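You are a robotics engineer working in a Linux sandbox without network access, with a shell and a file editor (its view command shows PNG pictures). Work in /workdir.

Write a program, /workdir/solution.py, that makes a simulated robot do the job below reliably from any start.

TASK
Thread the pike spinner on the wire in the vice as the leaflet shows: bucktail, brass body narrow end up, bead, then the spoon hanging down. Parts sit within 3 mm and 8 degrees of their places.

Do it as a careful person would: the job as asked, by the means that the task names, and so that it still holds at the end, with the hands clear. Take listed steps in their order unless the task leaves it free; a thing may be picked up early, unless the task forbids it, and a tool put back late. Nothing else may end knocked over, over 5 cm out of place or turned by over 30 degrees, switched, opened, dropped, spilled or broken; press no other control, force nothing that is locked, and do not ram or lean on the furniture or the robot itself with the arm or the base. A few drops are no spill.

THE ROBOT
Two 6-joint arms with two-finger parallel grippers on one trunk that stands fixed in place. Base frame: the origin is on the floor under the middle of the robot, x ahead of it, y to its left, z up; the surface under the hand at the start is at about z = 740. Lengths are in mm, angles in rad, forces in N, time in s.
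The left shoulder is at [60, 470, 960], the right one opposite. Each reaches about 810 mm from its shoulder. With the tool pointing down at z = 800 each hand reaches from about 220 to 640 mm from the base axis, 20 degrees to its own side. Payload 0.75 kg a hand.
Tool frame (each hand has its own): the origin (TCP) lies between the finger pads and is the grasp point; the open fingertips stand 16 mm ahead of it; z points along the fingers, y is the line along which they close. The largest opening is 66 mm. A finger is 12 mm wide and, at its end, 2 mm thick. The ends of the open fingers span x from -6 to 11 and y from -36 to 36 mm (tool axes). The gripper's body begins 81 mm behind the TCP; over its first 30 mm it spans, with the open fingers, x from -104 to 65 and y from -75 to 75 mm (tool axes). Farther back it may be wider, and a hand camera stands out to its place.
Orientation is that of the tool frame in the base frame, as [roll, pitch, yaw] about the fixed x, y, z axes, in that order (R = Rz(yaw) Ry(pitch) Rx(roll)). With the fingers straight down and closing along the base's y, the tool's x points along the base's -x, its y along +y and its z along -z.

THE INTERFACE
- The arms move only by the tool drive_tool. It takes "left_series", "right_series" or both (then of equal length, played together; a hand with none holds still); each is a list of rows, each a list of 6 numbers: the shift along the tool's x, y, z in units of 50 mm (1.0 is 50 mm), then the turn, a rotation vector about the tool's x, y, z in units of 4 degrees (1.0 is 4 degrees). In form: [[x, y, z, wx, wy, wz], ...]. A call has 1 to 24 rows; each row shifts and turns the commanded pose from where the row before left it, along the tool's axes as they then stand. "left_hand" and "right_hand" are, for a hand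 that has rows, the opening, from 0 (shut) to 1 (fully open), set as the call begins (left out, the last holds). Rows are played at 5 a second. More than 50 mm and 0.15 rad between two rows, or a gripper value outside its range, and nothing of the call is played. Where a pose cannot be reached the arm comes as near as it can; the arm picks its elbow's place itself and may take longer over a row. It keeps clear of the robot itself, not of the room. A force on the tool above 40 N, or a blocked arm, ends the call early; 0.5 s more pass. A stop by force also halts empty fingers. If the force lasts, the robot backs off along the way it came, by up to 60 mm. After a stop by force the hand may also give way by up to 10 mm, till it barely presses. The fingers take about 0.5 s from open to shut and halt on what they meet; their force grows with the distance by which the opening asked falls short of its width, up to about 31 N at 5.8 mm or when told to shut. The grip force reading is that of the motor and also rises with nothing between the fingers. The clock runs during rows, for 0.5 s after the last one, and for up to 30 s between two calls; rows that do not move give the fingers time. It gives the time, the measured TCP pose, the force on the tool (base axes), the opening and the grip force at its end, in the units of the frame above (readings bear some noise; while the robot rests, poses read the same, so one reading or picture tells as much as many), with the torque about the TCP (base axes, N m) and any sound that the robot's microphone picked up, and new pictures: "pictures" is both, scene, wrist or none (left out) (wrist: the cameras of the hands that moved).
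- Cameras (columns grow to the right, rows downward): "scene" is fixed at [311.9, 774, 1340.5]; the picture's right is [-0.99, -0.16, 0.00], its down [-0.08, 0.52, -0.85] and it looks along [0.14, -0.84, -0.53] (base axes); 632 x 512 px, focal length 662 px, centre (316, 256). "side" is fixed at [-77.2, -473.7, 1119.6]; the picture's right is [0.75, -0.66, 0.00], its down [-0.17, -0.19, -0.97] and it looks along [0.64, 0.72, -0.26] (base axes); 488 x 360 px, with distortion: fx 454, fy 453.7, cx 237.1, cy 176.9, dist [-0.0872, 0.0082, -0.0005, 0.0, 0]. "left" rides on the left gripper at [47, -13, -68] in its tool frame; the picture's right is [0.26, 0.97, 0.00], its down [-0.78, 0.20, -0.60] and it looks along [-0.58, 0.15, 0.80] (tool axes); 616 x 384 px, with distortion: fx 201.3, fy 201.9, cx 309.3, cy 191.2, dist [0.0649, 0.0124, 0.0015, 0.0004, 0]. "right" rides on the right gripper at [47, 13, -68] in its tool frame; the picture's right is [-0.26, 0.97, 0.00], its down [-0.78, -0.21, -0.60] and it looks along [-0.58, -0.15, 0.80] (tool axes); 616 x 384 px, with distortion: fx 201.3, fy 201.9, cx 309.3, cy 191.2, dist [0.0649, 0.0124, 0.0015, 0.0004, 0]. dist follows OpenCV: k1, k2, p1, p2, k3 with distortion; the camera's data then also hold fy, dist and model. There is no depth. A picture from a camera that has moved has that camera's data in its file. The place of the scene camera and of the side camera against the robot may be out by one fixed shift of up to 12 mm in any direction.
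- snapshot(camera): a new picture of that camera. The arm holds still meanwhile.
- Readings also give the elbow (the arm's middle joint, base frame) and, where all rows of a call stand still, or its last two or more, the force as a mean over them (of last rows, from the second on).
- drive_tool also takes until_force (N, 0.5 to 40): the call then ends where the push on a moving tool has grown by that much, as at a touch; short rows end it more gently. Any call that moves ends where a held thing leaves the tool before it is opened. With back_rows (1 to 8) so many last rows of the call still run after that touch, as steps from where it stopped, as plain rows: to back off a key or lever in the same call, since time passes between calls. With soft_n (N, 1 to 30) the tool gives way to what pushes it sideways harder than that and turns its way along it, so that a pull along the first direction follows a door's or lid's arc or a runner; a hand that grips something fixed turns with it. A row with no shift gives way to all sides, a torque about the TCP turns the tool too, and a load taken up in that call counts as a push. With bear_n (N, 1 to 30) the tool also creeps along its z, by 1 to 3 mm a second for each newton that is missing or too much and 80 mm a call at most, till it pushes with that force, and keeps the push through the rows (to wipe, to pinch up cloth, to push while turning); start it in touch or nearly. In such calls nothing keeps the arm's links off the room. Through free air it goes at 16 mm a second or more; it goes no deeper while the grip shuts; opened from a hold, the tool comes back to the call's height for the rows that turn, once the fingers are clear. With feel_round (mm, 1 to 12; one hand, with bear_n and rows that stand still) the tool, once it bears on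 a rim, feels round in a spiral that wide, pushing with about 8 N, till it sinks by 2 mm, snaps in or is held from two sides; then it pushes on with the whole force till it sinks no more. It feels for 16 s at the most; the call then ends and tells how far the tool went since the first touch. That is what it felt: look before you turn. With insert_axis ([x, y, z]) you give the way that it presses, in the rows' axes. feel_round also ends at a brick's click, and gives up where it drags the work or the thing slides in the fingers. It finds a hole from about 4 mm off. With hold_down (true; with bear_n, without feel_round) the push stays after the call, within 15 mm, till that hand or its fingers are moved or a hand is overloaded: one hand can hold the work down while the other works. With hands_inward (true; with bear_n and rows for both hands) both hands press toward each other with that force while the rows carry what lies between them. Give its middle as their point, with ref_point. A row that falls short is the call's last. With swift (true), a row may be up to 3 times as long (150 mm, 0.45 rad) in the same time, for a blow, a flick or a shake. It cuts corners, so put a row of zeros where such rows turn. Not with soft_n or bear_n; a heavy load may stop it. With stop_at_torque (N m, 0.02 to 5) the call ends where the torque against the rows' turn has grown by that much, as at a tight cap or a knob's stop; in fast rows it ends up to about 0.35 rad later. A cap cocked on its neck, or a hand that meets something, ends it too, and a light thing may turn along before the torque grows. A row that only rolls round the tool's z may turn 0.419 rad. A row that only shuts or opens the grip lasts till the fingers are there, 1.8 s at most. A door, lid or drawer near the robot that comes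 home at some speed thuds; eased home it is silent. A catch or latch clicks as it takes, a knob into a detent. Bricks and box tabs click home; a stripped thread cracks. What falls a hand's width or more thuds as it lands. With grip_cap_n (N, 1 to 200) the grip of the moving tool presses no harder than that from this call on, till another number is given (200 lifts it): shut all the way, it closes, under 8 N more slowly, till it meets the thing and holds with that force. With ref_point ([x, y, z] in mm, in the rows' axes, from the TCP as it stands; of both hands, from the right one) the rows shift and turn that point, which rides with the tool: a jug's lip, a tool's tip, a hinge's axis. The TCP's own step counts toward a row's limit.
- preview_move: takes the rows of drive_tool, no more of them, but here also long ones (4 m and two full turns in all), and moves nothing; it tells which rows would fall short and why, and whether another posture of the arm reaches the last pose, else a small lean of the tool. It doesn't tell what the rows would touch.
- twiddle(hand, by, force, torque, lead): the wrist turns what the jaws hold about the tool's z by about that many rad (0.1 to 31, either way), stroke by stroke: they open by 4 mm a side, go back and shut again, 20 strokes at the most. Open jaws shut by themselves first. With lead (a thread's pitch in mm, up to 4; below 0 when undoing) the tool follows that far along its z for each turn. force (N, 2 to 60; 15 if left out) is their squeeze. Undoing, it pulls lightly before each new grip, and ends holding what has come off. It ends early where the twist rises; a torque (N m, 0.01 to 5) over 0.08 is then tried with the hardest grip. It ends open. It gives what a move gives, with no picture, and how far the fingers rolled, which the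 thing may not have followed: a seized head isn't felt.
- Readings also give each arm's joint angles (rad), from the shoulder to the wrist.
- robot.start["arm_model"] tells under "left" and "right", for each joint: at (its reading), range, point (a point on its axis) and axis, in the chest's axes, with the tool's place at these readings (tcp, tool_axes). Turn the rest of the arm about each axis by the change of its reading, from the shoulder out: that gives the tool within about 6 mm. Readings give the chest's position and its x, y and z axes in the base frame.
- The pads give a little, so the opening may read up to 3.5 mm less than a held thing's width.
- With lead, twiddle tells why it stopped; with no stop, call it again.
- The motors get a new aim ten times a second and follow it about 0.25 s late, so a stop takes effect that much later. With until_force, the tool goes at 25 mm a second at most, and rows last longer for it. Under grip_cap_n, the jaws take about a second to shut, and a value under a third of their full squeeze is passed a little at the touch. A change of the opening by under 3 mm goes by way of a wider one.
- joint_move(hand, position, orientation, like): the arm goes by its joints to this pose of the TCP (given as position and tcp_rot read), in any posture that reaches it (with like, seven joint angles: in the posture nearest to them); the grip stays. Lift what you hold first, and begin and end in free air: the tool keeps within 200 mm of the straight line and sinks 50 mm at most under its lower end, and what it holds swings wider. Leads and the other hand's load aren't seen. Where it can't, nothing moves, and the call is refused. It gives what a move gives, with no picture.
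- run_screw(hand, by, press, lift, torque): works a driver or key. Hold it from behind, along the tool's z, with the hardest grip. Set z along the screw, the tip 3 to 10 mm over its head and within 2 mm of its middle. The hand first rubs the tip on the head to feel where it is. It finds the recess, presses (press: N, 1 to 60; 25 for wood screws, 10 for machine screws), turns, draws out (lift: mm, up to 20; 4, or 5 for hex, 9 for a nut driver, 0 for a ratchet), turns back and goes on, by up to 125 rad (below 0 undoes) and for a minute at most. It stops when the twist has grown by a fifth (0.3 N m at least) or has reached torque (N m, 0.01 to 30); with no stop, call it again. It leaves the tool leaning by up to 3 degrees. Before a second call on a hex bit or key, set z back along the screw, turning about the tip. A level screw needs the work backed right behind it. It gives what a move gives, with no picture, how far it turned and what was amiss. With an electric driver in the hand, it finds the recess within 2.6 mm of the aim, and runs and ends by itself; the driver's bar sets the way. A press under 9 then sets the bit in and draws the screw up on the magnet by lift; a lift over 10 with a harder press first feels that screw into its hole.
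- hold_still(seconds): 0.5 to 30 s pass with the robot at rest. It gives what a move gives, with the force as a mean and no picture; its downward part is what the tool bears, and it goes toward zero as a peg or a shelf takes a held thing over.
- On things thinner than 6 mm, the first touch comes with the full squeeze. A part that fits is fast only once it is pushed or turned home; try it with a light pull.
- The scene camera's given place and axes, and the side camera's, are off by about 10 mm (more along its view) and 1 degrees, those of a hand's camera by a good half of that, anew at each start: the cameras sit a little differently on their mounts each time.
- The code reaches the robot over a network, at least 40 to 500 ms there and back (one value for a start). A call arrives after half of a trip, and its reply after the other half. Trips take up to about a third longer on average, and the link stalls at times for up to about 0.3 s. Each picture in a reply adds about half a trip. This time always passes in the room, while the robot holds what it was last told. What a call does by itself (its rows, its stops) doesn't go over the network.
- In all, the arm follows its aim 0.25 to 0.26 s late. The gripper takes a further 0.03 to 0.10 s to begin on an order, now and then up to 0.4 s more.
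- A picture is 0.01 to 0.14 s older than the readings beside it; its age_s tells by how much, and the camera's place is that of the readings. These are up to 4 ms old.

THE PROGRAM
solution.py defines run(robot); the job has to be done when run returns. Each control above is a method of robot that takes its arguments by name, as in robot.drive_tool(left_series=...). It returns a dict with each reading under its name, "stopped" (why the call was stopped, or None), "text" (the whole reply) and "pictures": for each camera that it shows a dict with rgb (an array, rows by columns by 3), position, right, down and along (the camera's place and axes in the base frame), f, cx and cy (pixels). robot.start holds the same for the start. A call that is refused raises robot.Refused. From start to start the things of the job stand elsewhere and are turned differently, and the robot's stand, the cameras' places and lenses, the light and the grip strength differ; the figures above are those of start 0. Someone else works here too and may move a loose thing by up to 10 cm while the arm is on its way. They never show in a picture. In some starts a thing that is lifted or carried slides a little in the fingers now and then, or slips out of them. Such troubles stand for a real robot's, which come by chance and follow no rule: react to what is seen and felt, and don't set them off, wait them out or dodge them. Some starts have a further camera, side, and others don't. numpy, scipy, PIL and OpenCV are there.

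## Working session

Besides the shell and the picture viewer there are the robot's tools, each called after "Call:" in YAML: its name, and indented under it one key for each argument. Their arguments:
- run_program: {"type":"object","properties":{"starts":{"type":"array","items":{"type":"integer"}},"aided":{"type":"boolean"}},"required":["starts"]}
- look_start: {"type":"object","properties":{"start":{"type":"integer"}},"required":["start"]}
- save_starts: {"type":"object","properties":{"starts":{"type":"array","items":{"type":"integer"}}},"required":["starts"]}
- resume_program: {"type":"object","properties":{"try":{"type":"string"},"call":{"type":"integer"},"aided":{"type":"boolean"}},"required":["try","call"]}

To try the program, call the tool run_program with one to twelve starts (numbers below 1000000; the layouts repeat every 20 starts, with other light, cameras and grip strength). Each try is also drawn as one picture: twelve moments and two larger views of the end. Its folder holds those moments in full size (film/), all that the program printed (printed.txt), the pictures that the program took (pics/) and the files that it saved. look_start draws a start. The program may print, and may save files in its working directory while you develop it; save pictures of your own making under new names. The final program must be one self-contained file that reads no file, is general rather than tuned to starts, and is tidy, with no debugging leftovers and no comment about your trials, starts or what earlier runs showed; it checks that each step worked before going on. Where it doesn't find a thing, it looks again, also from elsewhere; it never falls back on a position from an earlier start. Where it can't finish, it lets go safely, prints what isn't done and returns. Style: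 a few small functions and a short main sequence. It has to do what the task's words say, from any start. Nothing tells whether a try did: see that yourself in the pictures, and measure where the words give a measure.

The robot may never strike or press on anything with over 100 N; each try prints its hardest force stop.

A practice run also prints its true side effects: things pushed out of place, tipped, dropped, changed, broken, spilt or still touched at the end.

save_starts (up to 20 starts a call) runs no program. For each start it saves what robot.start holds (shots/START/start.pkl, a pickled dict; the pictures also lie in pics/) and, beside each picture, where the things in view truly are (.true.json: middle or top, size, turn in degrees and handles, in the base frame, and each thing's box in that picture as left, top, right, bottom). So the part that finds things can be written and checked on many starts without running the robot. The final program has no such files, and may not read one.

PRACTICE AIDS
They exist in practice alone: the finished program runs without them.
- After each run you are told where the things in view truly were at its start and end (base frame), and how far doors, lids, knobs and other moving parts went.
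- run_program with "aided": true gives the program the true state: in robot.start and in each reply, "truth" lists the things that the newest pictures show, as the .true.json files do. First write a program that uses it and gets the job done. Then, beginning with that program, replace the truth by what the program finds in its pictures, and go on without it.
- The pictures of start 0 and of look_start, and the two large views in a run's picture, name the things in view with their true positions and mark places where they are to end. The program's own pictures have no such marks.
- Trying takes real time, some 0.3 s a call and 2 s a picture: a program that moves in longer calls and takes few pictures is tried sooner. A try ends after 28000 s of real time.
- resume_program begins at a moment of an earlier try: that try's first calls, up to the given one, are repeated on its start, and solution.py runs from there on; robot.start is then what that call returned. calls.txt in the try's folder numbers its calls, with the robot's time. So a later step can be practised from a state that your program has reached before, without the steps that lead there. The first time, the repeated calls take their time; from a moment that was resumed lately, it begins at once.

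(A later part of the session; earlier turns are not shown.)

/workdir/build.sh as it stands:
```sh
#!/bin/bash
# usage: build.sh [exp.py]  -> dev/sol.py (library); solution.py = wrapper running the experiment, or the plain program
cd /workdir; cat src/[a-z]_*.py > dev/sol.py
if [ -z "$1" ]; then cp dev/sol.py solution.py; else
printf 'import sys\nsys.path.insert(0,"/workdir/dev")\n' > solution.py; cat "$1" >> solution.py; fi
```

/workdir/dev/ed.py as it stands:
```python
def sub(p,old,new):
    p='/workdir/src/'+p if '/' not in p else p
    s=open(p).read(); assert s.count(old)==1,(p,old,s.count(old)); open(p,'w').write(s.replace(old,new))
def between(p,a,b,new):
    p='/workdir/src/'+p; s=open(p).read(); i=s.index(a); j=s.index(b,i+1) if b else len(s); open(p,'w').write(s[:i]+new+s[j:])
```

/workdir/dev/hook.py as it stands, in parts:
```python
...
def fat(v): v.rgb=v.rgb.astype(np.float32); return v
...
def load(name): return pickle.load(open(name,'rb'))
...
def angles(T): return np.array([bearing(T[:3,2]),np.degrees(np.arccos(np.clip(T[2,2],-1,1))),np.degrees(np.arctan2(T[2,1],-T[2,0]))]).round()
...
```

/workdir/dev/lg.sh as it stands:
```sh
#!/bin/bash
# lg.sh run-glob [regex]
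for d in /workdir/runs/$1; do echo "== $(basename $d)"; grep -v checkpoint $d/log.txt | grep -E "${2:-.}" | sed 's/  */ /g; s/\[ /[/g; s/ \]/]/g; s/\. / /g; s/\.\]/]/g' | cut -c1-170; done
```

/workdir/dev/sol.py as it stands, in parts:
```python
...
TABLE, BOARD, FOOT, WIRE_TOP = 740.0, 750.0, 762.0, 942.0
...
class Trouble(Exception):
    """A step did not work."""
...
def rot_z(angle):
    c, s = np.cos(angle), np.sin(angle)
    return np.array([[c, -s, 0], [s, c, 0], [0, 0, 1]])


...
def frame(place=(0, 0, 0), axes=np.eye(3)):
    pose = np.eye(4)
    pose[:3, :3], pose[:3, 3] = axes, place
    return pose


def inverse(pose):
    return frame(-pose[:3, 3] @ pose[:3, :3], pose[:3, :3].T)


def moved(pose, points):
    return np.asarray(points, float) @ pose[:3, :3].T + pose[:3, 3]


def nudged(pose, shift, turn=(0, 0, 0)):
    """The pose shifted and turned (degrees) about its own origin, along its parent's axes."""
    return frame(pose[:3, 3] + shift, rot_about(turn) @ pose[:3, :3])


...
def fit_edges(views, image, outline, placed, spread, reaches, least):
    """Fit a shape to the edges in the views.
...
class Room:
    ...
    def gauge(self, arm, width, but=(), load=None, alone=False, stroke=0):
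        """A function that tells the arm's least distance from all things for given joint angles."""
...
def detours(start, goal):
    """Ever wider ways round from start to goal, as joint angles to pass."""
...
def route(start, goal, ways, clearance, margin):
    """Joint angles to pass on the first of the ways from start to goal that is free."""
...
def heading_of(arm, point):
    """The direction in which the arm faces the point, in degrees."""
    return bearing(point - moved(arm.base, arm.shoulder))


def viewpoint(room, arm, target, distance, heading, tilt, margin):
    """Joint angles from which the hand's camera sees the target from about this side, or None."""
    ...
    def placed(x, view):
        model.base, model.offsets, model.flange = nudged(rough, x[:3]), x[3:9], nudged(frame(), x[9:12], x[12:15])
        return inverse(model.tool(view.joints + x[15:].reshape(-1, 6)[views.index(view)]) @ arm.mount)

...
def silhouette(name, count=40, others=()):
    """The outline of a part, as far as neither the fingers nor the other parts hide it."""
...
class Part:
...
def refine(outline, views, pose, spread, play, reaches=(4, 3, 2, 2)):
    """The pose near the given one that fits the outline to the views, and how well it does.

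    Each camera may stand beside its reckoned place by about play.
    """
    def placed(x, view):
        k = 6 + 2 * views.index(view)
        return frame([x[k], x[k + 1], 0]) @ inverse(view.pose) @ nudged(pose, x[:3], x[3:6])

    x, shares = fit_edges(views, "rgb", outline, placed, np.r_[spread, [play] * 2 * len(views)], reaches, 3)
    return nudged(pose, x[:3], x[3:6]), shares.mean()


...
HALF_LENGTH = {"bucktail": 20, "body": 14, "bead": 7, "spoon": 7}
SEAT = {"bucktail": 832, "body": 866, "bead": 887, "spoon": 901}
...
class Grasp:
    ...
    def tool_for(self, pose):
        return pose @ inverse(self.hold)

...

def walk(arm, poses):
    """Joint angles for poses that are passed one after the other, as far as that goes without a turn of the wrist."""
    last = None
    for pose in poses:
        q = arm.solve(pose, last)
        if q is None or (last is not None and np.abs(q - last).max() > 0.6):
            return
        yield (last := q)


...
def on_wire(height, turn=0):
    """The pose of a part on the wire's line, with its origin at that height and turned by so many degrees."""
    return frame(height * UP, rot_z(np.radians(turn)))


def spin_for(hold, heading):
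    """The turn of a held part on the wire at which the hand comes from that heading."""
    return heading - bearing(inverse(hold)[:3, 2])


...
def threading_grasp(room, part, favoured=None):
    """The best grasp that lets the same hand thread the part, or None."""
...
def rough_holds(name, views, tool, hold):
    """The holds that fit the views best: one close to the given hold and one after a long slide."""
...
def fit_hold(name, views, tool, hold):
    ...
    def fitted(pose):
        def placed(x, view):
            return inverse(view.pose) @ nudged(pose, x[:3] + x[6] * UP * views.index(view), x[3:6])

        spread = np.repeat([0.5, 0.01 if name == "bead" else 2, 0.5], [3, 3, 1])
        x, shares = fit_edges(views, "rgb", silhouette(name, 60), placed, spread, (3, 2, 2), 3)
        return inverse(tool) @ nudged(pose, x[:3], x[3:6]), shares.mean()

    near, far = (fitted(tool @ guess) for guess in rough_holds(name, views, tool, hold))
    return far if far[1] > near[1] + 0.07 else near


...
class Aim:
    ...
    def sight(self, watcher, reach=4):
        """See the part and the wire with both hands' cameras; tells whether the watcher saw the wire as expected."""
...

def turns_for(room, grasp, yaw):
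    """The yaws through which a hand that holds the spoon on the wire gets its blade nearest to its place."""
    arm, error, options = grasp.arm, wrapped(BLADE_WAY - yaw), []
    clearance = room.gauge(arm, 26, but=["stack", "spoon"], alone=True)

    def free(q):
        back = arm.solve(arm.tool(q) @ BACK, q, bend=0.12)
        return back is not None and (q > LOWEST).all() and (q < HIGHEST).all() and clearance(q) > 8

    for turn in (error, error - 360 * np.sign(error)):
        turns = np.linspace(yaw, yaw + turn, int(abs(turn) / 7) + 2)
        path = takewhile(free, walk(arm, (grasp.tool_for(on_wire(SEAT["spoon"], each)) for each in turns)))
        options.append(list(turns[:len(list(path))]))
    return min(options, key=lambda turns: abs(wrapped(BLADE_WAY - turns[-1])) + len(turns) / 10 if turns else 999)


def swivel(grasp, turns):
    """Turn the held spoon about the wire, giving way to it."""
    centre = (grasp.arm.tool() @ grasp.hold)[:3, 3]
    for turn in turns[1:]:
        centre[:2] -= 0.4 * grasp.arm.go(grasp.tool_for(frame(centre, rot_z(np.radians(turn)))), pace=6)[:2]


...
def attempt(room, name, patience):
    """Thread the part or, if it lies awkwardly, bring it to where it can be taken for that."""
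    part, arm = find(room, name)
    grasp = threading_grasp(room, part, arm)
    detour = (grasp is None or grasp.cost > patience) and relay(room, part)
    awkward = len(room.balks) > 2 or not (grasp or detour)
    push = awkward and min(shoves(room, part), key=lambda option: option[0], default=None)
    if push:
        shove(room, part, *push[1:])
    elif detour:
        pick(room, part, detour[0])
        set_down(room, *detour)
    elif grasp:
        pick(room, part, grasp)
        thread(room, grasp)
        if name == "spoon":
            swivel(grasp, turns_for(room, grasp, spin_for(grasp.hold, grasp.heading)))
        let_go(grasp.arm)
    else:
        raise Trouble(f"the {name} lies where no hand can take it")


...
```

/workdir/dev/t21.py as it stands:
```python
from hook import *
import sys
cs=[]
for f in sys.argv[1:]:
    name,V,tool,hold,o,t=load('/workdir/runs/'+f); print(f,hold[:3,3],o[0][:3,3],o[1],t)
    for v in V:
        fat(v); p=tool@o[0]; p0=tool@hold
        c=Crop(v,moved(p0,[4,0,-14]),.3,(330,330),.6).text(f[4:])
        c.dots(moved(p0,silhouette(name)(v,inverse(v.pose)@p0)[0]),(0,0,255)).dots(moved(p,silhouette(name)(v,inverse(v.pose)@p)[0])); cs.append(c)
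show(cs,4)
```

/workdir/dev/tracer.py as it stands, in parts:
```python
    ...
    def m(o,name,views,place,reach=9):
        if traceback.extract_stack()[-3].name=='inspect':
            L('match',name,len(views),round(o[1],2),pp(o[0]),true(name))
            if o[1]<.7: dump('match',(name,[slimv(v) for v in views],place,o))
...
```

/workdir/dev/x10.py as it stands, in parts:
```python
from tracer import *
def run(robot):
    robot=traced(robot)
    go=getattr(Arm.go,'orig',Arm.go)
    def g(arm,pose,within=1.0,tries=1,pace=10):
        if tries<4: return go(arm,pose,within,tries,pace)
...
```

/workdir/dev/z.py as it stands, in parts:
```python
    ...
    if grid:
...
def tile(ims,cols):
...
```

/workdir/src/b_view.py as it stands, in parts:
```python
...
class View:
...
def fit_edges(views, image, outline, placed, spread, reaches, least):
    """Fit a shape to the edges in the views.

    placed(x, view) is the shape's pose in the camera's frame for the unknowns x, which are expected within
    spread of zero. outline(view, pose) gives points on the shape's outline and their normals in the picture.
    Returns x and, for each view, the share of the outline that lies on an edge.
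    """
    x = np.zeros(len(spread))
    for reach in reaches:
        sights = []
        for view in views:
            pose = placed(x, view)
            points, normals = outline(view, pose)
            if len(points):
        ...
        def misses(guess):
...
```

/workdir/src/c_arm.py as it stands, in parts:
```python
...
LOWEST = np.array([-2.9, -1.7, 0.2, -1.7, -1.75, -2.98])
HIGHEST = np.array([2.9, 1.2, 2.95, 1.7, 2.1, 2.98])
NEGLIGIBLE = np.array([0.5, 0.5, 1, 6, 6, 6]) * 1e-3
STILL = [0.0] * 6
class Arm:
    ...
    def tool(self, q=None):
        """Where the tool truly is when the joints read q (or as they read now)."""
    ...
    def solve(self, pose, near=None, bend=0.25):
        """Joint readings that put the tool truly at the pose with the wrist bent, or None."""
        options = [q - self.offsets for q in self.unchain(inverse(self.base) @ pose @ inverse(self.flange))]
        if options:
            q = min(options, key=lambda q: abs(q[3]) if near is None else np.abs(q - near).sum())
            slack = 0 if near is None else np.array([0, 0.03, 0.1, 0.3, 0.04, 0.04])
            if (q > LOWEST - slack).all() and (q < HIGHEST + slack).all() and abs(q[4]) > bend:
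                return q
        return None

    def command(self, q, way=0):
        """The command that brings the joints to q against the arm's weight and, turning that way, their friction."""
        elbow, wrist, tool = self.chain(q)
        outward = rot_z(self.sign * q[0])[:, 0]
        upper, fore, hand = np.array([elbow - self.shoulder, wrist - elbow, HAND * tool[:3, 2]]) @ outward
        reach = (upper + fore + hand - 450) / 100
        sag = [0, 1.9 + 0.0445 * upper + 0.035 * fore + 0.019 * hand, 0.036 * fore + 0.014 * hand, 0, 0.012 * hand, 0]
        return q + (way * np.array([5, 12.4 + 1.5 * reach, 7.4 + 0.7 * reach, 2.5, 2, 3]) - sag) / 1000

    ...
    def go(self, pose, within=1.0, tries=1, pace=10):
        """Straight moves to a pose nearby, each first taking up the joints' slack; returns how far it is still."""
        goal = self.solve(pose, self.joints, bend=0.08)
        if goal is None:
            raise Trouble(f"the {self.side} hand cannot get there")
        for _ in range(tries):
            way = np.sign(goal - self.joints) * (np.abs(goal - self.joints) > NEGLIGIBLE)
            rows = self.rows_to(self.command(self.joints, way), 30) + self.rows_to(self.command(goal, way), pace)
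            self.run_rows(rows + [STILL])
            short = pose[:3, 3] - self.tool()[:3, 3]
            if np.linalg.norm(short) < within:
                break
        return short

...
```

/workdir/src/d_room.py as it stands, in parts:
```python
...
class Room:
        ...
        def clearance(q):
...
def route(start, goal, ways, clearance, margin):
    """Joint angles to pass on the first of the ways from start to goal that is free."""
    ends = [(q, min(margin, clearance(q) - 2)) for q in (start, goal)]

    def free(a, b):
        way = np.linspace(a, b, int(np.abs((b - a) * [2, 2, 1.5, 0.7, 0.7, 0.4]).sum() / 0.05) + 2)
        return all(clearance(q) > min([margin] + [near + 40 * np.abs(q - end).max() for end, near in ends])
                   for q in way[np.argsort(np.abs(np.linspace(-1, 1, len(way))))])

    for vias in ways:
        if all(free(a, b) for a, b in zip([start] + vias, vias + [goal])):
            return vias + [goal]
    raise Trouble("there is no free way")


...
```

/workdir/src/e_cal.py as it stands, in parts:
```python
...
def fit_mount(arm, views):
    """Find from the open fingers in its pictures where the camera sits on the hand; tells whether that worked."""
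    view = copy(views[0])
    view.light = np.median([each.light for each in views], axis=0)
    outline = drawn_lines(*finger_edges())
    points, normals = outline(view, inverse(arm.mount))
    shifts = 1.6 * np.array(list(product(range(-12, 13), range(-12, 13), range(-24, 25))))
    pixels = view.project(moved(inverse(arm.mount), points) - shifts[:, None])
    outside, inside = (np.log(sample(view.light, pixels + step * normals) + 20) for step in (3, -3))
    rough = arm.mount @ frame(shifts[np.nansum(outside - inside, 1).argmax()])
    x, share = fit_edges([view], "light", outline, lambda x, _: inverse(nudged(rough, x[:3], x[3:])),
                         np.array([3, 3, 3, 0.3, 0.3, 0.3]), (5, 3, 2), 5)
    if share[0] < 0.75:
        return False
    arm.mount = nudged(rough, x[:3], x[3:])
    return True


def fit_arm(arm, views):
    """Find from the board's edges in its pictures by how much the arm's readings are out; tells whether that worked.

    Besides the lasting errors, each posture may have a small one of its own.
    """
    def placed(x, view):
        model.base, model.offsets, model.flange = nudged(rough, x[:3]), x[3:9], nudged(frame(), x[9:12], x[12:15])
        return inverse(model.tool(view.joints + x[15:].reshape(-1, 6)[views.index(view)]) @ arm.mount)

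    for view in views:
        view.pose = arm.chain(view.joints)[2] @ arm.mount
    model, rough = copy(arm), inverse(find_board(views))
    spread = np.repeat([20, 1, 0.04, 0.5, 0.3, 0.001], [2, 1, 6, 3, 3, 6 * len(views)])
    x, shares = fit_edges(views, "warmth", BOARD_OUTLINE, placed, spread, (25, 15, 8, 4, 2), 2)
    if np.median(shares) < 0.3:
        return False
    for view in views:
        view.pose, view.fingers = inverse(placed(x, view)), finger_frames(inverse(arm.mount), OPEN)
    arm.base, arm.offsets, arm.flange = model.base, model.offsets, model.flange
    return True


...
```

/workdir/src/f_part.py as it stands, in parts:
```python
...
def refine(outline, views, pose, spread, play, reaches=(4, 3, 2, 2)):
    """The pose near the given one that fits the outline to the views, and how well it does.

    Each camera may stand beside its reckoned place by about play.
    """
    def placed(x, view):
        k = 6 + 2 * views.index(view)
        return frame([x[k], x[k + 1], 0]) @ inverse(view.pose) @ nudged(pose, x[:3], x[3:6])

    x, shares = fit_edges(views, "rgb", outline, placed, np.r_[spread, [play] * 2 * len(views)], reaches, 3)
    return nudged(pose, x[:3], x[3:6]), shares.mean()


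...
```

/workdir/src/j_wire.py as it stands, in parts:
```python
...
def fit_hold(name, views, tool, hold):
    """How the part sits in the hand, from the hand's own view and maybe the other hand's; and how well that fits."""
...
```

```bash
cd /workdir/dev && sed -n '465,484p' ../runs/050_start207/calls.txt | cut -c1-150; cat > t69.py <<'E'
from hook import *
d=load('/workdir/runs/050_start207/ck_475.pkl'); room=d['room']
for a in room.arms: print(a.side,a.joints,a.tool()[:3,3],room.gauge(a,66)(a.joints))
part=room.loose['spoon']; print(part.pose)
plan=threading_grasp(room,part); print(plan and plan.arm.side)
target=moved(part.pose,[4,0,-10])
for arm in room.arms:
    facing=heading_of(arm,target); q0=arm.joints
    for h,t in [(facing - 40, 38), (facing + 40, 38), (facing, 12)]:
        q=viewpoint(room,arm,target,140,h,t,15)
        if q is None: print('none'); continue
        g=room.gauge(arm,66); t0=time.time()
        try: r=route(q0,q,[[],*detours(q0,q)],g,20); print(arm.side,q,round(g(q),1),len(r),time.time()-t0); q0=q
        except Trouble as e: print(arm.side,q,round(g(q),1),e,time.time()-t0)
    q=np.array([0.15, -0.25, 1.75, 0, 1.3, 0])
    try: r=route(q0,q,[[],*detours(q0,q)],g,25); print('park',len(r))
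    except Trouble as e: print('park',e)
E
python3 t69.py
```

```text
465 927.0 s joint_move
466 945.0 s drive_tool
467 945.9 s joint_move
468 946.8 s drive_tool
469 952.9 s drive_tool
470 954.2 s drive_tool
471 955.1 s joint_move
472 956.0 s drive_tool
473 963.7 s drive_tool
474 965.0 s drive_tool
475 965.9 s joint_move
476 969.5 s drive_tool
477 970.4 s joint_move
478 971.3 s drive_tool
479 977.6 s drive_tool
480 978.9 s drive_tool
481 979.8 s joint_move
482 980.7 s drive_tool
left [ 0.15 -0.26  1.75 -0.    1.3  -0.  ] [-114.88  266.45 1104.33] 99.07211336288458
right [ 0.16 -0.24  1.76  0.    1.3  -0.01] [-112.9  -564.32 1098.28] 116.90093515293836
[[ -0.4   -0.79   0.46  23.5 ]
 [  0.22  -0.57  -0.79  18.58]
 [  0.89  -0.22   0.4  768.67]
 [  0.     0.     0.     1.  ]]
None
left [ 0.28  0.83  1.2   0.61  1.14 -0.31] 24.6 1 0.05756258964538574
left [ 0.93  0.62  1.89  1.52 -0.81 -0.77] 20.1 3 0.7132971286773682
left [0.41 0.92 0.89 0.22 1.39 0.56] 17.6 there is no free way 1.811856746673584
park there is no free way
right [ 1.    1.18  0.74 -0.76  0.3   0.9 ] 15.2 3 6.048433065414429
right [ 1.    1.18  0.74 -0.76  0.3   0.9 ] 15.2 1 0.012147665023803711
none
park 2
```

```bash
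cd /workdir/dev && cp sol.py old_sol.py && python3 - <<'E'
from ed import *
# go: as near as the arm gets
sub('c_arm.py','''    def command(self, q, way=0):''','''    def nearest(self, pose):
        """Joint readings close to the present ones that bring the tool to the pose, if need be at a slight slant."""
        def costs(q):
            miss = inverse(pose) @ self.tool(q)
            return np.r_[miss[:3, 3], 40 * Rotation.from_matrix(miss[:3, :3]).as_rotvec(), 3 * (q - self.joints)]

        q = self.solve(pose, self.joints, bend=0.08)
        if q is not None and np.abs(q - self.joints).max() < 0.8:
            return q
        low, high = LOWEST - SLACK, HIGHEST + SLACK
        best = least_squares(costs, np.clip(self.joints, low, high), bounds=(low, high))
        if np.linalg.norm(best.fun) > 12:
            raise Trouble(f"the {self.side} hand cannot get there")
        return best.x

    def command(self, q, way=0):''')
sub('c_arm.py','''        goal = self.solve(pose, self.joints, bend=0.08)
        if goal is None:
            raise Trouble(f"the {self.side} hand cannot get there")
''','''        goal = self.nearest(pose)
''')
sub('c_arm.py','''            slack = 0 if near is None else np.array([0, 0.03, 0.1, 0.3, 0.04, 0.04])
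''','''            slack = 0 if near is None else SLACK
''')
sub('c_arm.py','''NEGLIGIBLE =''','''SLACK = np.array([0, 0.025, 0.1, 0.3, 0.04, 0.04])
NEGLIGIBLE =''')
# walk from the arm's own posture
sub('h_plan.py','''def walk(arm, poses):''','''def walk(arm, poses, last=None):''')
sub('h_plan.py','''    last = None
    for pose in poses:''','''    for pose in poses:''')
sub('l_turn.py','''        path = takewhile(free, walk(arm, (grasp.tool_for(on_wire(SEAT["spoon"], each)) for each in turns)))
''','''        path = takewhile(free, walk(arm, (grasp.tool_for(on_wire(SEAT["spoon"], each)) for each in turns), joints))
''')
sub('l_turn.py','def turns_for(room, grasp, yaw):','def turns_for(room, grasp, yaw, joints):')
sub('l_turn.py','turns_for(room, grasp, yaw)\n','turns_for(room, grasp, yaw, path[1])\n')
sub('m_main.py','spin_for(grasp.hold, grasp.heading)))','spin_for(grasp.hold, grasp.heading), grasp.arm.joints))')
sub('l_turn.py','''    """Turn the held spoon about the wire, giving way to it."""
    centre = (grasp.arm.tool() @ grasp.hold)[:3, 3]
    for turn in turns[1:]:
        centre[:2] -= 0.4 * grasp.arm.go(grasp.tool_for(frame(centre, rot_z(np.radians(turn)))), pace=6)[:2]
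''','''    """Turn the held spoon about the wire as far as the hand gets, giving way to the wire."""
    centre = (grasp.arm.tool() @ grasp.hold)[:3, 3]
    with suppress(Trouble):
        for turn in turns[1:]:
            centre[:2] -= 0.4 * grasp.arm.go(grasp.tool_for(frame(centre, rot_z(np.radians(turn)))), pace=6)[:2]
''')
# hold fit
sub('j_wire.py','''        return inverse(tool) @ nudged(pose, x[:3], x[3:6]), shares.mean()

    near, far = (fitted(tool @ guess) for guess in rough_holds(name, views, tool, hold))
    return far if far[1] > near[1] + 0.07 else near
''','''        in_sight = [min(len(outline(view, placed(x, view))[0]), 25) + 1 for view in views]
        return inverse(tool) @ nudged(pose, x[:3], x[3:6]), np.average(shares, weights=in_sight[:len(shares)])

    outline = silhouette(name, 60)
    fits = [fitted(tool @ guess) for guess in (hold, *rough_holds(name, views, tool, hold))]
    return fits[np.argmax([fit - doubt for (_, fit), doubt in zip(fits, (0, 0.02, 0.09))])]
''')
sub('j_wire.py','fit_edges(views, "rgb", silhouette(name, 60), placed,','fit_edges(views, "rgb", outline, placed,')
E
grep -n "sights" ../src/b_view.py
```

```text
89:        sights = []
96:                sights.append((view, points[clear], found[clear], normals[clear], len(points)))
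100:                    for view, points, found, normals, _ in sights]
108:    return x, np.array([(np.abs(off) < 1).sum() / sight[-1] for off, sight in zip(misses(x), sights)] or [0])
```

```bash
cd /workdir/dev && python3 - <<'E'
from ed import *
sub('b_view.py','''    Returns x and, for each view, the share of the outline that lies on an edge.''','''    Returns x and the share of the outline that lies on an edge; a view that shows little of it counts for little.''')
sub('b_view.py','''    return x, np.array([(np.abs(off) < 1).sum() / sight[-1] for off, sight in zip(misses(x), sights)] or [0])''','''    counts = np.array([sight[-1] for sight in sights])
    shares, weights = [(np.abs(off) < 1).sum() for off in misses(x)] / counts, np.minimum(counts, 25)
    return x, shares @ weights / max(weights.sum(), 1)''')
sub('e_cal.py','if share[0] < 0.75:','if share < 0.75:')
sub('e_cal.py','''    x, shares = fit_edges(views, "warmth"''','''    x, share = fit_edges(views, "warmth"''')
sub('e_cal.py','if np.median(shares) < 0.3:','if share < 0.3:')
sub('f_part.py','''    x, shares = fit_edges(views, "rgb", outline, placed, np.r_[spread, [play] * 2 * len(views)], reaches, 3)
    return nudged(pose, x[:3], x[3:6]), shares.mean()''','''    x, share = fit_edges(views, "rgb", outline, placed, np.r_[spread, [play] * 2 * len(views)], reaches, 3)
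    return nudged(pose, x[:3], x[3:6]), share''')
sub('j_wire.py','''        x, shares = fit_edges(views, "rgb", outline, placed, spread, (3, 2, 2), 3)
        in_sight = [min(len(outline(view, placed(x, view))[0]), 25) + 1 for view in views]
        return inverse(tool) @ nudged(pose, x[:3], x[3:6]), np.average(shares, weights=in_sight[:len(shares)])

    outline = silhouette(name, 60)
''','''        x, share = fit_edges(views, "rgb", silhouette(name, 60), placed, spread, (3, 2, 2), 3)
        return inverse(tool) @ nudged(pose, x[:3], x[3:6]), share

''')
E
cd ..; ./build.sh dev/x10.py; cd dev; cat > t70.py <<'E'
from hook import *
import sys,re
F=sorted(glob.glob('/workdir/runs/0[45]*/d_hold_*.pkl'),key=lambda f:(f.split('/')[3],int(f.split('_')[-1][:-4])))
F=[f for f in F if f.split('/')[3][:3] in('043','044','047','048','050')]
for f in F[int(sys.argv[1])::2]:
    name,views,tool,hold,o,tr=load(f); m=re.search(r't(\d+)$',tr)
    for v in views: fat(v)
    h,fit=fit_hold(name,views,tool,hold)
    d=inverse(o[0])@h; mouth=[0,0,-HALF_LENGTH[name]]
    print(f[14:],name,len(views),'true',m and m.group(1),'old',angles(tool@o[0])[1],round(o[1],2),'new',angles(tool@h)[1],round(fit,2),'d',round(np.linalg.norm(moved(d,mouth)-mouth),1),angles(d)[1],flush=True)
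E
export OMP_NUM_THREADS=1 OPENBLAS_NUM_THREADS=1; time (python3 t70.py 0 > /tmp/a.txt 2>&1 & python3 t70.py 1 > /tmp/b.txt 2>&1; wait); cat /tmp/a.txt /tmp/b.txt | sort > /tmp/h.txt; wc -l /tmp/h.txt; awk '$13>1.2 || $14>3' /tmp/h.txt
```

```text
Still running in the background as job /tmp/bash_jobs.1000/146f6a044ff8 (pid 13569).
```

```bash
cat /tmp/bash_jobs.1000/146f6a044ff8/stdout /tmp/bash_jobs.1000/146f6a044ff8/stderr; cd /workdir; awk '{print $2,$3,($10-$5)}' /tmp/h.txt | grep -v bead | awk '$2==2{a[$1]+=($3<0?-$3:$3); n[$1]++} END{for(k in a) print k,a[k]/n[k],n[k]}'; awk '$3==2 && $2!="bead"{o=$7-$5; a[$2]+=(o<0?-o:o); n[$2]++} END{for(k in a) print "old",k,a[k]/n[k]}' /tmp/h.txt; awk '$11<0.5' /tmp/h.txt
```

```text
843 /tmp/h.txt
043_start48/d_hold_257.pkl bead 2 true 2 old 0.0 0.74 new 0.0 0.93 d 2.4 0.0
043_start53/d_hold_251.pkl spoon 1 true 5 old 2.0 0.77 new 1.0 0.72 d 1.7 3.0
043_start57/d_hold_120.pkl bucktail 2 true 10 old 4.0 0.51 new 3.0 0.56 d 4.7 7.0
043_start57/d_hold_67.pkl bucktail 1 true 1 old 2.0 0.51 new 1.0 0.45 d 12.0 2.0
043_start72/d_hold_188.pkl bead 1 true 1 old 0.0 0.81 new 0.0 0.87 d 1.4 0.0
044_start60/d_hold_193.pkl bead 1 true 2 old 0.0 0.81 new 0.0 0.86 d 1.7 0.0
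044_start60/d_hold_207.pkl bead 2 true 2 old 0.0 0.81 new 0.0 0.77 d 1.6 0.0
044_start61/d_hold_323.pkl spoon 1 true 1 old 2.0 0.69 new 1.0 0.72 d 1.6 1.0
044_start62/d_hold_250.pkl bead 2 true 3 old 0.0 0.88 new 0.0 0.9 d 2.4 0.0
044_start70/d_hold_281.pkl body 2 true 3 old 4.0 0.64 new 1.0 0.77 d 2.1 5.0
047_start122/d_hold_200.pkl bead 2 true 3 old 0.0 0.84 new 0.0 0.88 d 2.8 0.0
048_start126/d_hold_144.pkl body 2 true 2 old 3.0 0.72 new 1.0 0.75 d 1.5 4.0
048_start126/d_hold_198.pkl bead 1 true 2 old 0.0 0.73 new 0.0 0.94 d 1.4 0.0
048_start126/d_hold_217.pkl bead 2 true 3 old 0.0 0.54 new 0.0 0.8 d 3.5 0.0
048_start133/d_hold_254.pkl spoon 1 true 0 old 2.0 0.45 new 2.0 0.51 d 1.0 4.0
048_start138/d_hold_102.pkl bucktail 1 true 1 old 1.0 0.72 new 3.0 0.72 d 1.3 2.0
048_start138/d_hold_445.pkl spoon 1 true 1 old 2.0 0.61 new 2.0 0.67 d 2.2 2.0
050_start207/d_hold_184.pkl body 2 true 2 old 11.0 0.4 new 3.0 0.81 d 3.0 8.0
050_start207/d_hold_377.pkl spoon 2 true 0 old 12.0 0.54 new 1.0 0.6 d 1.8 11.0
050_start215/d_hold_281.pkl body 1 true 2 old 2.0 0.7 new 2.0 0.69 d 1.3 1.0
050_start215/d_hold_352.pkl bead 2 true 2 old 0.0 0.75 new 0.0 0.95 d 2.1 0.0
050_start217/d_hold_206.pkl body 2 true 3 old 5.0 0.71 new 2.0 0.73 d 1.4 3.0
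050_start218/d_hold_264.pkl bead 2 true 2 old 0.0 0.59 new 0.0 0.83 d 3.0 0.0
050_start218/d_hold_99.pkl bucktail 1 true 7 old 3.0 0.65 new 3.0 0.72 d 2.4 6.0
050_start220/d_hold_214.pkl body 2 true 1 old 5.0 0.7 new 1.0 0.75 d 0.4 4.0

real	11m35.846s
user	21m37.176s
sys	0m1.712s
body 1.11321 159
bucktail 0.748466 163
spoon 0.796178 157
old body 1.18868
old bucktail 0.705521
old spoon 0.872611
043_start57/d_hold_112.pkl bucktail 1 true 1 old 2.0 0.46 new 2.0 0.45 d 0.0 0.0
043_start57/d_hold_67.pkl bucktail 1 true 1 old 2.0 0.51 new 1.0 0.45 d 12.0 2.0
050_start212/d_hold_514.pkl spoon 1 true 55 old 2.0 0.49 new 2.0 0.49 d 0.0 0.0
050_start212/d_hold_525.pkl spoon 2 true 55 old 0.0 0.4 new 0.0 0.4 d 0.0 0.0
050_start218/d_hold_389.pkl spoon 1 true 74 old 1.0 0.24 new 1.0 0.24 d 0.0 0.0
```

```bash
cd /workdir/dev && ./lg.sh 043_start57 | head -30; rm -f ../v/a.png; python3 t21.py 043_start57/d_hold_67.pkl 043_start57/d_hold_112.pkl 043_start57/d_hold_120.pkl
```

```text
== 043_start57
42 survey bucktail [-55 176 770] body [-60 109 764] bead [-119 -71 747] spoon [-139 -182 750]
51 match bucktail 3 0.68 [-54 179 769.7] [162 0 -162] true [-54 176 770] y-46 t0
51 pick bucktail left 0.1 hold [-1.84 0 3.14] [-0.72 0 -0.69] heading -57
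63 picked w 19.0 hold [-1.26 0.72 3.36]
67 alone [10.8 0.2 2.8] 0.51
72 sight tip [-0.5 1.5 945.6] mouth [1.6 -1.2 14.7] hold [9.9 0 1.4] 0.53 true [4 -1 982] y-110 t3
72 PRINT Trying again: the left hand cannot get there.
81 set down [-72 -75 770] [122 0 -162]
93 match bucktail 3 0.63 [-68.9 -73.6 770.3] [54 0 -54] true [-71 -75 770] y-86 t0
93 pick bucktail left 0.7 hold [-1.84 0 3.14] [-0.72 0 -0.69] heading -57
108 picked w 19.9 hold [0.13 0.55 2.61]
112 alone [1 0.1 1.7] 0.46
117 sight tip [-0.6 1.9 946] mouth [-1.3 0.3 15.7] hold [0.5 0.4 -3.1] 0.59 true [1 3 974] y-122 t2
120 sight tip [-1.2 3.2 946.7] mouth [-1.9 2.2 9.7] hold [1.1 0.1 -5.9] 0.51 true [0 3 967] y-122 t10
129 sight tip [-1.5 3.5 946.2] mouth [-0.6 0.9 15.1] hold [0 0.6 -8] 0.59 true [3 3 972] y-128 t4
136 sight tip [-1.2 3.6 946.2] mouth [-0.4 1.6 10.5] hold [-0.1 0.2 -8.3] 0.59 true [3 3 967] y-132 t5
143 sight tip [-1.1 3.3 946.5] mouth [-0.8 0.6 9.5] hold [-0.1 -0 -8.5] 0.56 true [2 3 966] y-131 t4
154 sight tip [-1 3.5 946.5] mouth [-0.8 1 11] hold [-0.4 0.1 -8.8] 0.59 true [3 3 967] y-130 t4
161 sight tip [-1.1 3.5 946.5] mouth [-0.7 0.6 10.7] hold [-0.2 0.2 -8.7] 0.58 true [3 2 967] y-131 t4
165 PRINT Trying again: the bucktail does not go on the wire.
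182 seat bucktail 2 0.36 [-0 -0.3 832] [153 2 -160] yaw -7 true [-154 429 750] y140 t93 vice true [1 0 846] y-90 t0
219 survey body [-59 109 764] bead [-119 -71 747] spoon [-140 -182 750]
254 survey body [-61 109 764] bead [-119 -71 748] spoon [-139 -182 750]
289 survey body [-59 109 764] bead [-119 -71 747] spoon [-139 -182 749]
324 survey body [-59 108 764] bead [-119 -71 747] spoon [-139 -182 750]
324 PRINT Not done: threading the bucktail, threading the body, threading the bead, threading the spoon, turning the blade to the right; the bucktail is not to be found.
043_start57/d_hold_67.pkl [-1.26  0.72  3.36] [10.79  0.22  2.77] 0.5108695652173914 true [ -1.   6. 972.] y-111 t1
043_start57/d_hold_112.pkl [0.13 0.55 2.61] [0.98 0.13 1.71] 0.4578313253012048 true [  0.   4. 972.] y-120 t1
043_start57/d_hold_120.pkl [ 0.5   0.45 -3.06] [ 1.11  0.09 -5.88] 0.5063953488372093 true [  0.   3. 967.] y-122 t10
```

View /workdir/v/a.png

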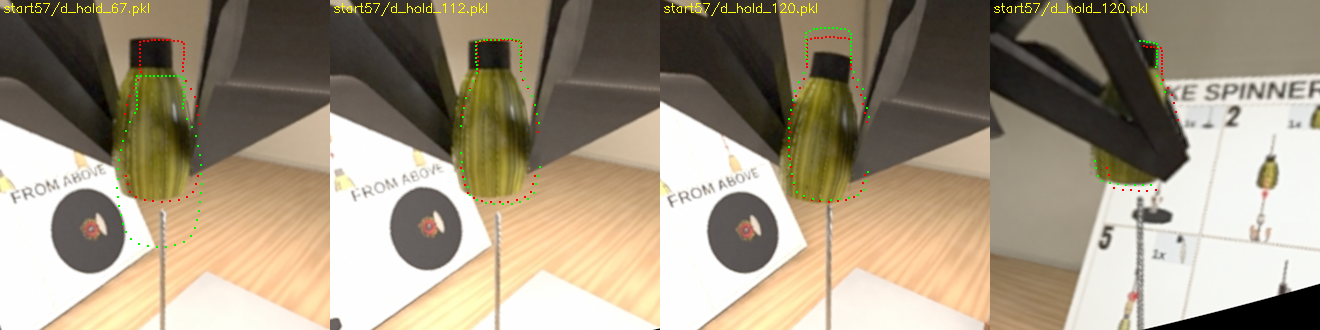

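```bash
cd /workdir/dev && cat > t69.py <<'E'
from hook import *
d=load('/workdir/runs/050_start207/ck_475.pkl'); room=d['room']; arm=room.arms[0]
q0=np.array([0.93,0.62,1.89,1.52,-0.81,-0.77]); g=room.gauge(arm,66); print(g(q0),arm.tool(q0))
for q in (np.array([0.41,0.92,0.89,0.22,1.39,0.56]),np.array([0.15, -0.25, 1.75, 0, 1.3, 0])):
  for m in (20,14,10,5):
    t0=time.time()
    try: r=route(q0,q,[[],*detours(q0,q)],g,m); print(m,len(r),time.time()-t0)
    except Trouble as e: print(m,e,time.time()-t0)
for k in range(6):
    print(k,[round(g(q0+np.eye(6)[k]*s),1) for s in (-.3,-.1,-.03,.03,.1,.3)])
E
python3 t69.py
```

```text
19.40734255600851 [[ -0.52  -0.15   0.84 -54.11]
 [ -0.08   0.99   0.13  28.35]
 [ -0.85  -0.01  -0.53 823.94]
 [  0.     0.     0.     1.  ]]
20 there is no free way 1.2260639667510986
14 3 0.20232748985290527
10 3 0.2708244323730469
5 3 0.26546335220336914
20 2 0.7098548412322998
14 3 0.27048182487487793
10 2 0.09821581840515137
5 2 0.1165316104888916
0 [np.float64(41.8), np.float64(8.1), np.float64(10.8), np.float64(31.7), np.float64(23.4), np.float64(-58.3)]
1 [np.float64(37.8), np.float64(18.9), np.float64(17.5), np.float64(21.2), np.float64(4.7), np.float64(-87.0)]
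2 [np.float64(-6.6), np.float64(17.2), np.float64(15.0), np.float64(25.8), np.float64(30.9), np.float64(-9.6)]
3 [np.float64(19.2), np.float64(18.1), np.float64(18.5), np.float64(20.8), np.float64(24.8), np.float64(28.4)]
4 [np.float64(26.4), np.float64(14.6), np.float64(17.0), np.float64(22.6), np.float64(31.8), np.float64(20.9)]
5 [np.float64(24.7), np.float64(21.4), np.float64(20.0), np.float64(18.9), np.float64(17.7), np.float64(14.2)]
```

```bash
cd /workdir/dev && python3 - <<'E'
from ed import *
sub('d_room.py','''    """Joint angles to pass on the first of the ways from start to goal that is free."""
    ends = [(q, min(margin, clearance(q) - 2)) for q in (start, goal)]

    def free(a, b):
''','''    """Joint angles to pass on the first of the ways from start to goal that keeps the margin, or else a part of it."""
    ends = [(q, clearance(q) - 2) for q in (start, goal)]

    def free(a, b, least):
''')
sub('d_room.py','clearance(q) > min([margin] + [near','clearance(q) > min([least] + [near')
sub('d_room.py','''    for vias in ways:
        if all(free(a, b) for a, b in''','''    for share, vias in product((1, 0.65, 0.35), ways):
        if all(free(a, b, share * margin) for a, b in''')
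E
cd ..; ./build.sh dev/x10.py; cd dev; python3 t69.py | sed -n 5,7p; cat > t71.py <<'E'
from hook import *
# nearest() on the cases that raised before
for run,n,side,heading,gap in (('050_start207',377,1,44,-35),('050_start220',214,1,48,8)):
    cks=sorted(glob.glob(f'/workdir/runs/{run}/ck_*.pkl'),key=lambda f:int(f.split('_')[-1][:-4]))
    room=load([f for f in cks if int(f.split('_')[-1][:-4])<n][-1])['room']; arm=room.arms[side]
    name,views,tool,hold,o,tr=load(f'/workdir/runs/{run}/d_hold_{n}.pkl'); hold=o[0]; arm.joints=views[0].joints
    T=on_wire(WIRE_TOP+HALF_LENGTH[name]+gap,spin_for(hold,heading))@inverse(hold); t=time.time()
    try:
        q=arm.nearest(T); d=inverse(T)@arm.tool(q); print(arm.joints,q,d[:3,3],np.degrees(Rotation.from_matrix(d[:3,:3]).as_rotvec()),time.time()-t)
    except Trouble as e: print(e)
E
python3 t71.py
```

```text
20 3 1.6802089214324951
14 3 0.22082996368408203
10 3 0.30190157890319824
[ 1.01  1.02  0.89  0.92 -0.31 -0.83] [ 1.    1.04  0.82  1.63 -0.23 -1.52] [ 0.21 -0.07 -0.26] [-0.42 -3.43  0.19] 0.020973920822143555
[ 0.86  0.94  0.51 -0.07  1.06  0.04] [ 0.86  1.05  0.28 -0.07  1.23  0.04] [ 0.31 -0.01 -0.1 ] [-0.05 -2.22 -0.01] 0.02586841583251953
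```

```bash
cd /workdir/dev && grep 050_start205 /tmp/h.txt | tail -12; ./lg.sh 050_start205 | sed -n '28,62p'; ls ../runs/050_start205/pics | tr '\n' ' ' | cut -c1-3000
```

```text
050_start205/d_hold_260.pkl spoon 2 true 7 old 6.0 0.83 new 6.0 0.83 d 0.0 0.0
050_start205/d_hold_263.pkl spoon 2 true 1 old 0.0 0.82 new 0.0 0.83 d 0.0 0.0
050_start205/d_hold_269.pkl spoon 2 true 1 old 1.0 0.59 new 1.0 0.59 d 0.0 0.0
050_start205/d_hold_319.pkl spoon 1 true 2 old 1.0 0.58 new 0.0 0.58 d 0.0 0.0
050_start205/d_hold_406.pkl spoon 1 true 0 old 1.0 0.88 new 1.0 0.86 d 0.0 0.0
050_start205/d_hold_414.pkl spoon 2 true 1 old 1.0 0.69 new 1.0 0.69 d 0.1 0.0
050_start205/d_hold_417.pkl spoon 2 true 1 old 1.0 0.71 new 0.0 0.72 d 0.0 0.0
050_start205/d_hold_423.pkl spoon 2 true 1 old 1.0 0.55 new 1.0 0.55 d 0.0 0.0
050_start205/d_hold_65.pkl bucktail 1 true 0 old 1.0 0.86 new 1.0 0.86 d 0.0 0.0
050_start205/d_hold_70.pkl bucktail 2 true 1 old 1.0 0.79 new 1.0 0.79 d 0.0 0.0
050_start205/d_hold_73.pkl bucktail 2 true 0 old 1.0 0.83 new 1.0 0.83 d 0.0 0.0
050_start205/d_hold_81.pkl bucktail 2 true 3 old 4.0 0.86 new 4.0 0.86 d 0.0 0.0
205 sight tip [1.2 -0.2 941.8] mouth [-0.4 -0.5 -16.3] hold [3.7 -0 12.3] 0.91 true [0 0 932] y-136 t2
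210 lowered [0.5 0.1 889] [0.0, 1.3, 2.0]
222 seat bead 2 0.95 [-0.2 0.2 887] [43 0 -49] yaw -6 true [0 0 887] y-136 t0 vice true [0 0 846] y-90 t0
231 match spoon 3 0.7 [-165.4 -4.6 747.6] [-119 59 157] true [-153 12 744] y27 t62
231 pick spoon left 1.0 hold [7.11 -0 10.51] [-0.94 0 -0.34] heading -89
245 picked w 8.1 hold [7.14 -0.26 11.22]
249 alone [4.6 0.3 14.7] 0.6
260 sight tip [1 -0 943.7] mouth [-0.1 7 13.4] hold [8 -0.1 10] 0.83 true [2 15 942] y72 t7
263 sight tip [1 0.1 944] mouth [-1.3 -0.4 7.8] hold [8 -0.1 10] 0.82 true [1 6 935] y72 t1
269 SIGHT tip [1 0.1 943.7] mouth [-0.7 1.4 -21.8] hold [8.2 -0.1 9.5] 0.59 true [1 8 906] y72 t1
273 lowered [-0.2 0.5 901.7] [-0.4, 0.9, 2.2]
275 PRINT Trying again: the left hand cannot get there.
289 set down [-77.3 106 761.1] [-99 59 157]
301 match spoon 3 0.67 [-76.5 106.9 758.3] [-106 60 -172] true [-71 127 754] y50 t62
301 pick spoon left -0.7 hold [5.1 -0 10.05] [-1 0 -0.03] heading -49
314 picked w 8.3 hold [5.09 -0.3 10.17]
319 alone [3.5 0.1 17.2] 0.58
332 PRINT Trying again: the wire is not to be seen.
342 set down [-86.2 115.4 757.4] [-164 61 -177]
380 survey spoon [-77 119 758]
389 match spoon 3 0.91 [-76.1 118.6 758] [-159 63 -162] true [-58 129 754] y56 t63
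389 pick spoon left -0.4 hold [3.81 -0 11.15] [-0.64 0 -0.77] heading -49
401 picked w 8.6 hold [4.1 -0.02 11.25]
406 alone [3.7 -0.1 11.1] 0.88
414 sight tip [0.8 0.3 943.2] mouth [-1.4 1.8 15.8] hold [4.2 -0.3 10.4] 0.69 true [-7 5 944] y149 t1
417 sight tip [1 0.2 943.2] mouth [0.3 0.3 10.8] hold [4 -0.2 10.7] 0.71 true [-5 4 939] y149 t1
423 sight tip [0.7 0.3 944] mouth [-0.1 0.9 -19.8] hold [4.4 -0.2 10.1] 0.55 true [-6 5 908] y149 t1
427 lowered [-0.1 0.2 903.4] [-0.2, -1.6, 1.6]
432 swivel left [-212 -178] w 8.6 at [0 0.5 905.4] [-132 0 -46] yaw -178
444 seat spoon 2 0.85 [0.2 -0.3 901.1] [175 8 5] yaw -179 true [-4 0 880] y-180 t8 vice true [0 0 846] y-90 t0
444 sleeve right [-0.94 0 -0.34] 180
447 align 0.35 [-0.6 -1.4 -1.4]
451 align 0.38 [-0.3 -1 -0.5]
458 PRINT Trying again: the right hand cannot get there.
472 seat spoon 2 0.8 [0.2 0 901.2] [-155 8 -10] yaw -165 true [-4 0 880] y-166 t7 vice true [0 0 846] y-90 t0
000_left.json 000_left.png 000_right.json 000_right.png 000_scene.json 000_scene.png 000_side.json 000_side.png 011_left.json 011_left.png 015_left.json 015_left.png 018_left.json 018_left.png 022_left.json 022_left.png 026_left.json 026_left.png 032_right.json 032_right.png 036_right.json 036_right.png 040_right.json 040_right.png 044_right.json 044_right.png 047_right.json 047_right.png 054_left.json 054_left.png 058_left.json 058_left.png 062_left.json 062_left.png 066_left.json 066_left.png 071_left.json 071_left.png 082_left.json 082_left.png 087_left.json 087_left.png 088_right.json 088_right.png 090_left.json 090_left.png 091_right.json 091_right.png 100_left.json 100_left.png 101_right.json 101_right.png 121_left.json 121_left.png 127_right.json 127_right.png 131_right.json 131_right.png 134_right.json 134_right.png 138_right.json 138_right.png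 141_right.json 141_right.png 146_right.json 146_right.png 157_right.json 157_right.png 161_right.json 161_right.png 162_left.json 162_left.png 165_right.json 165_right.png 166_left.json 166_left.png 171_right.json 171_right.png 172_left.json 172_left.png 187_right.json 187_right.png 193_left.json 193_left.png 198_right.json 198_right.png 202_right.json 202_right.png 205_right.json 205_right.png 208_right.json 208_right.png 213_right.json 213_right.png 224_right.json 224_right.png 228_right.json 228_right.png 229_left.json 229_left.png 231_right.json 231_right.png 232_left.json 232_left.png 240_right.json 240_right.png 241_left.json 241_left.png 254_right.json 254_right.png 259_left.json 259_left.png 263_left.json 263_left.png 266_left.json 266_left.png 269_left.json 269_left.png 272_left.json 272_left.png 277_left.json 277_left.png 288_left.json 288_left.png 292_left.json 292_left.png 295_left.json 295_left.png 299_left.json 299_left.png 300_right.json 300_right.png 302_left.json 302_left.png 303_right.json 303_right.png 309_left.json 309_left.png 310_right.json 310_right.png 338_left.json 338_left.png 341_left.json 341_left.png 344_left.json 344_left.png 348_left.json 348_left.png 352_left.json 352_left.png 363_left.json 363_left.png 367_left.json 367_left.png 370_left.json 370_left.png 373_left.json 373_left.png 376_left.json 376_left.png 395_left.json 395_left.png 398_left.json 398_left.png 401_left.json 401_left.png 404_left.json 404_left.png 408_left.json 408_left.png 413_right.json 413_right.png 416_right.json 416_right.png 419_right.json 419_right.png 422_right.json 422_right.png 425_right.json 425_right.png 431_left.json 431_left.png 434_left.json 434_left.png 437_left.json 437_left.png 440_left.json 440_left.png 444_left.json 444_left.png 455_left.json 455_left.png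 458_left.json 458_left.png 462_left.json 462_left.png 463_right.json 463_right.png 465_left.json 465_left.png 466_right.json 466_right.png 472_left.json 472_left.png 473_right.json 473_right.png 489_left.json 489_left.png 495_right.json 495_right.png 498_right.json 498_right.png 502_right.json 502_right.png 519_right.json 519_ri
```

```bash
cd /workdir/dev && rm -f ../v/a.png ../v/b.png; python3 t21.py 050_start205/d_hold_319.pkl 050_start205/d_hold_249.pkl; mv ../v/a.png ../v/b.png; python3 - <<'E'
import cv2,numpy as np
from z import tile
ims=[cv2.imread(f'/workdir/runs/050_start205/pics/{n}_left.png') for n in ('363','367','370','373')]
cv2.imwrite('/workdir/v/a.png',np.vstack([tile(ims,2),cv2.copyMakeBorder(cv2.imread('/workdir/v/b.png')[:,:660],0,0,0,tile(ims,2).shape[1]-660,0)]))
E
```

```text
050_start205/d_hold_319.pkl [ 5.09 -0.3  10.17] [ 3.51  0.07 17.19] 0.5774647887323944 true [ -4.   4. 939.] y132 t2
050_start205/d_hold_249.pkl [ 7.14 -0.26 11.22] [ 4.62  0.34 14.69] 0.6027397260273972 true [  2.  11. 941.] y72 t8
```

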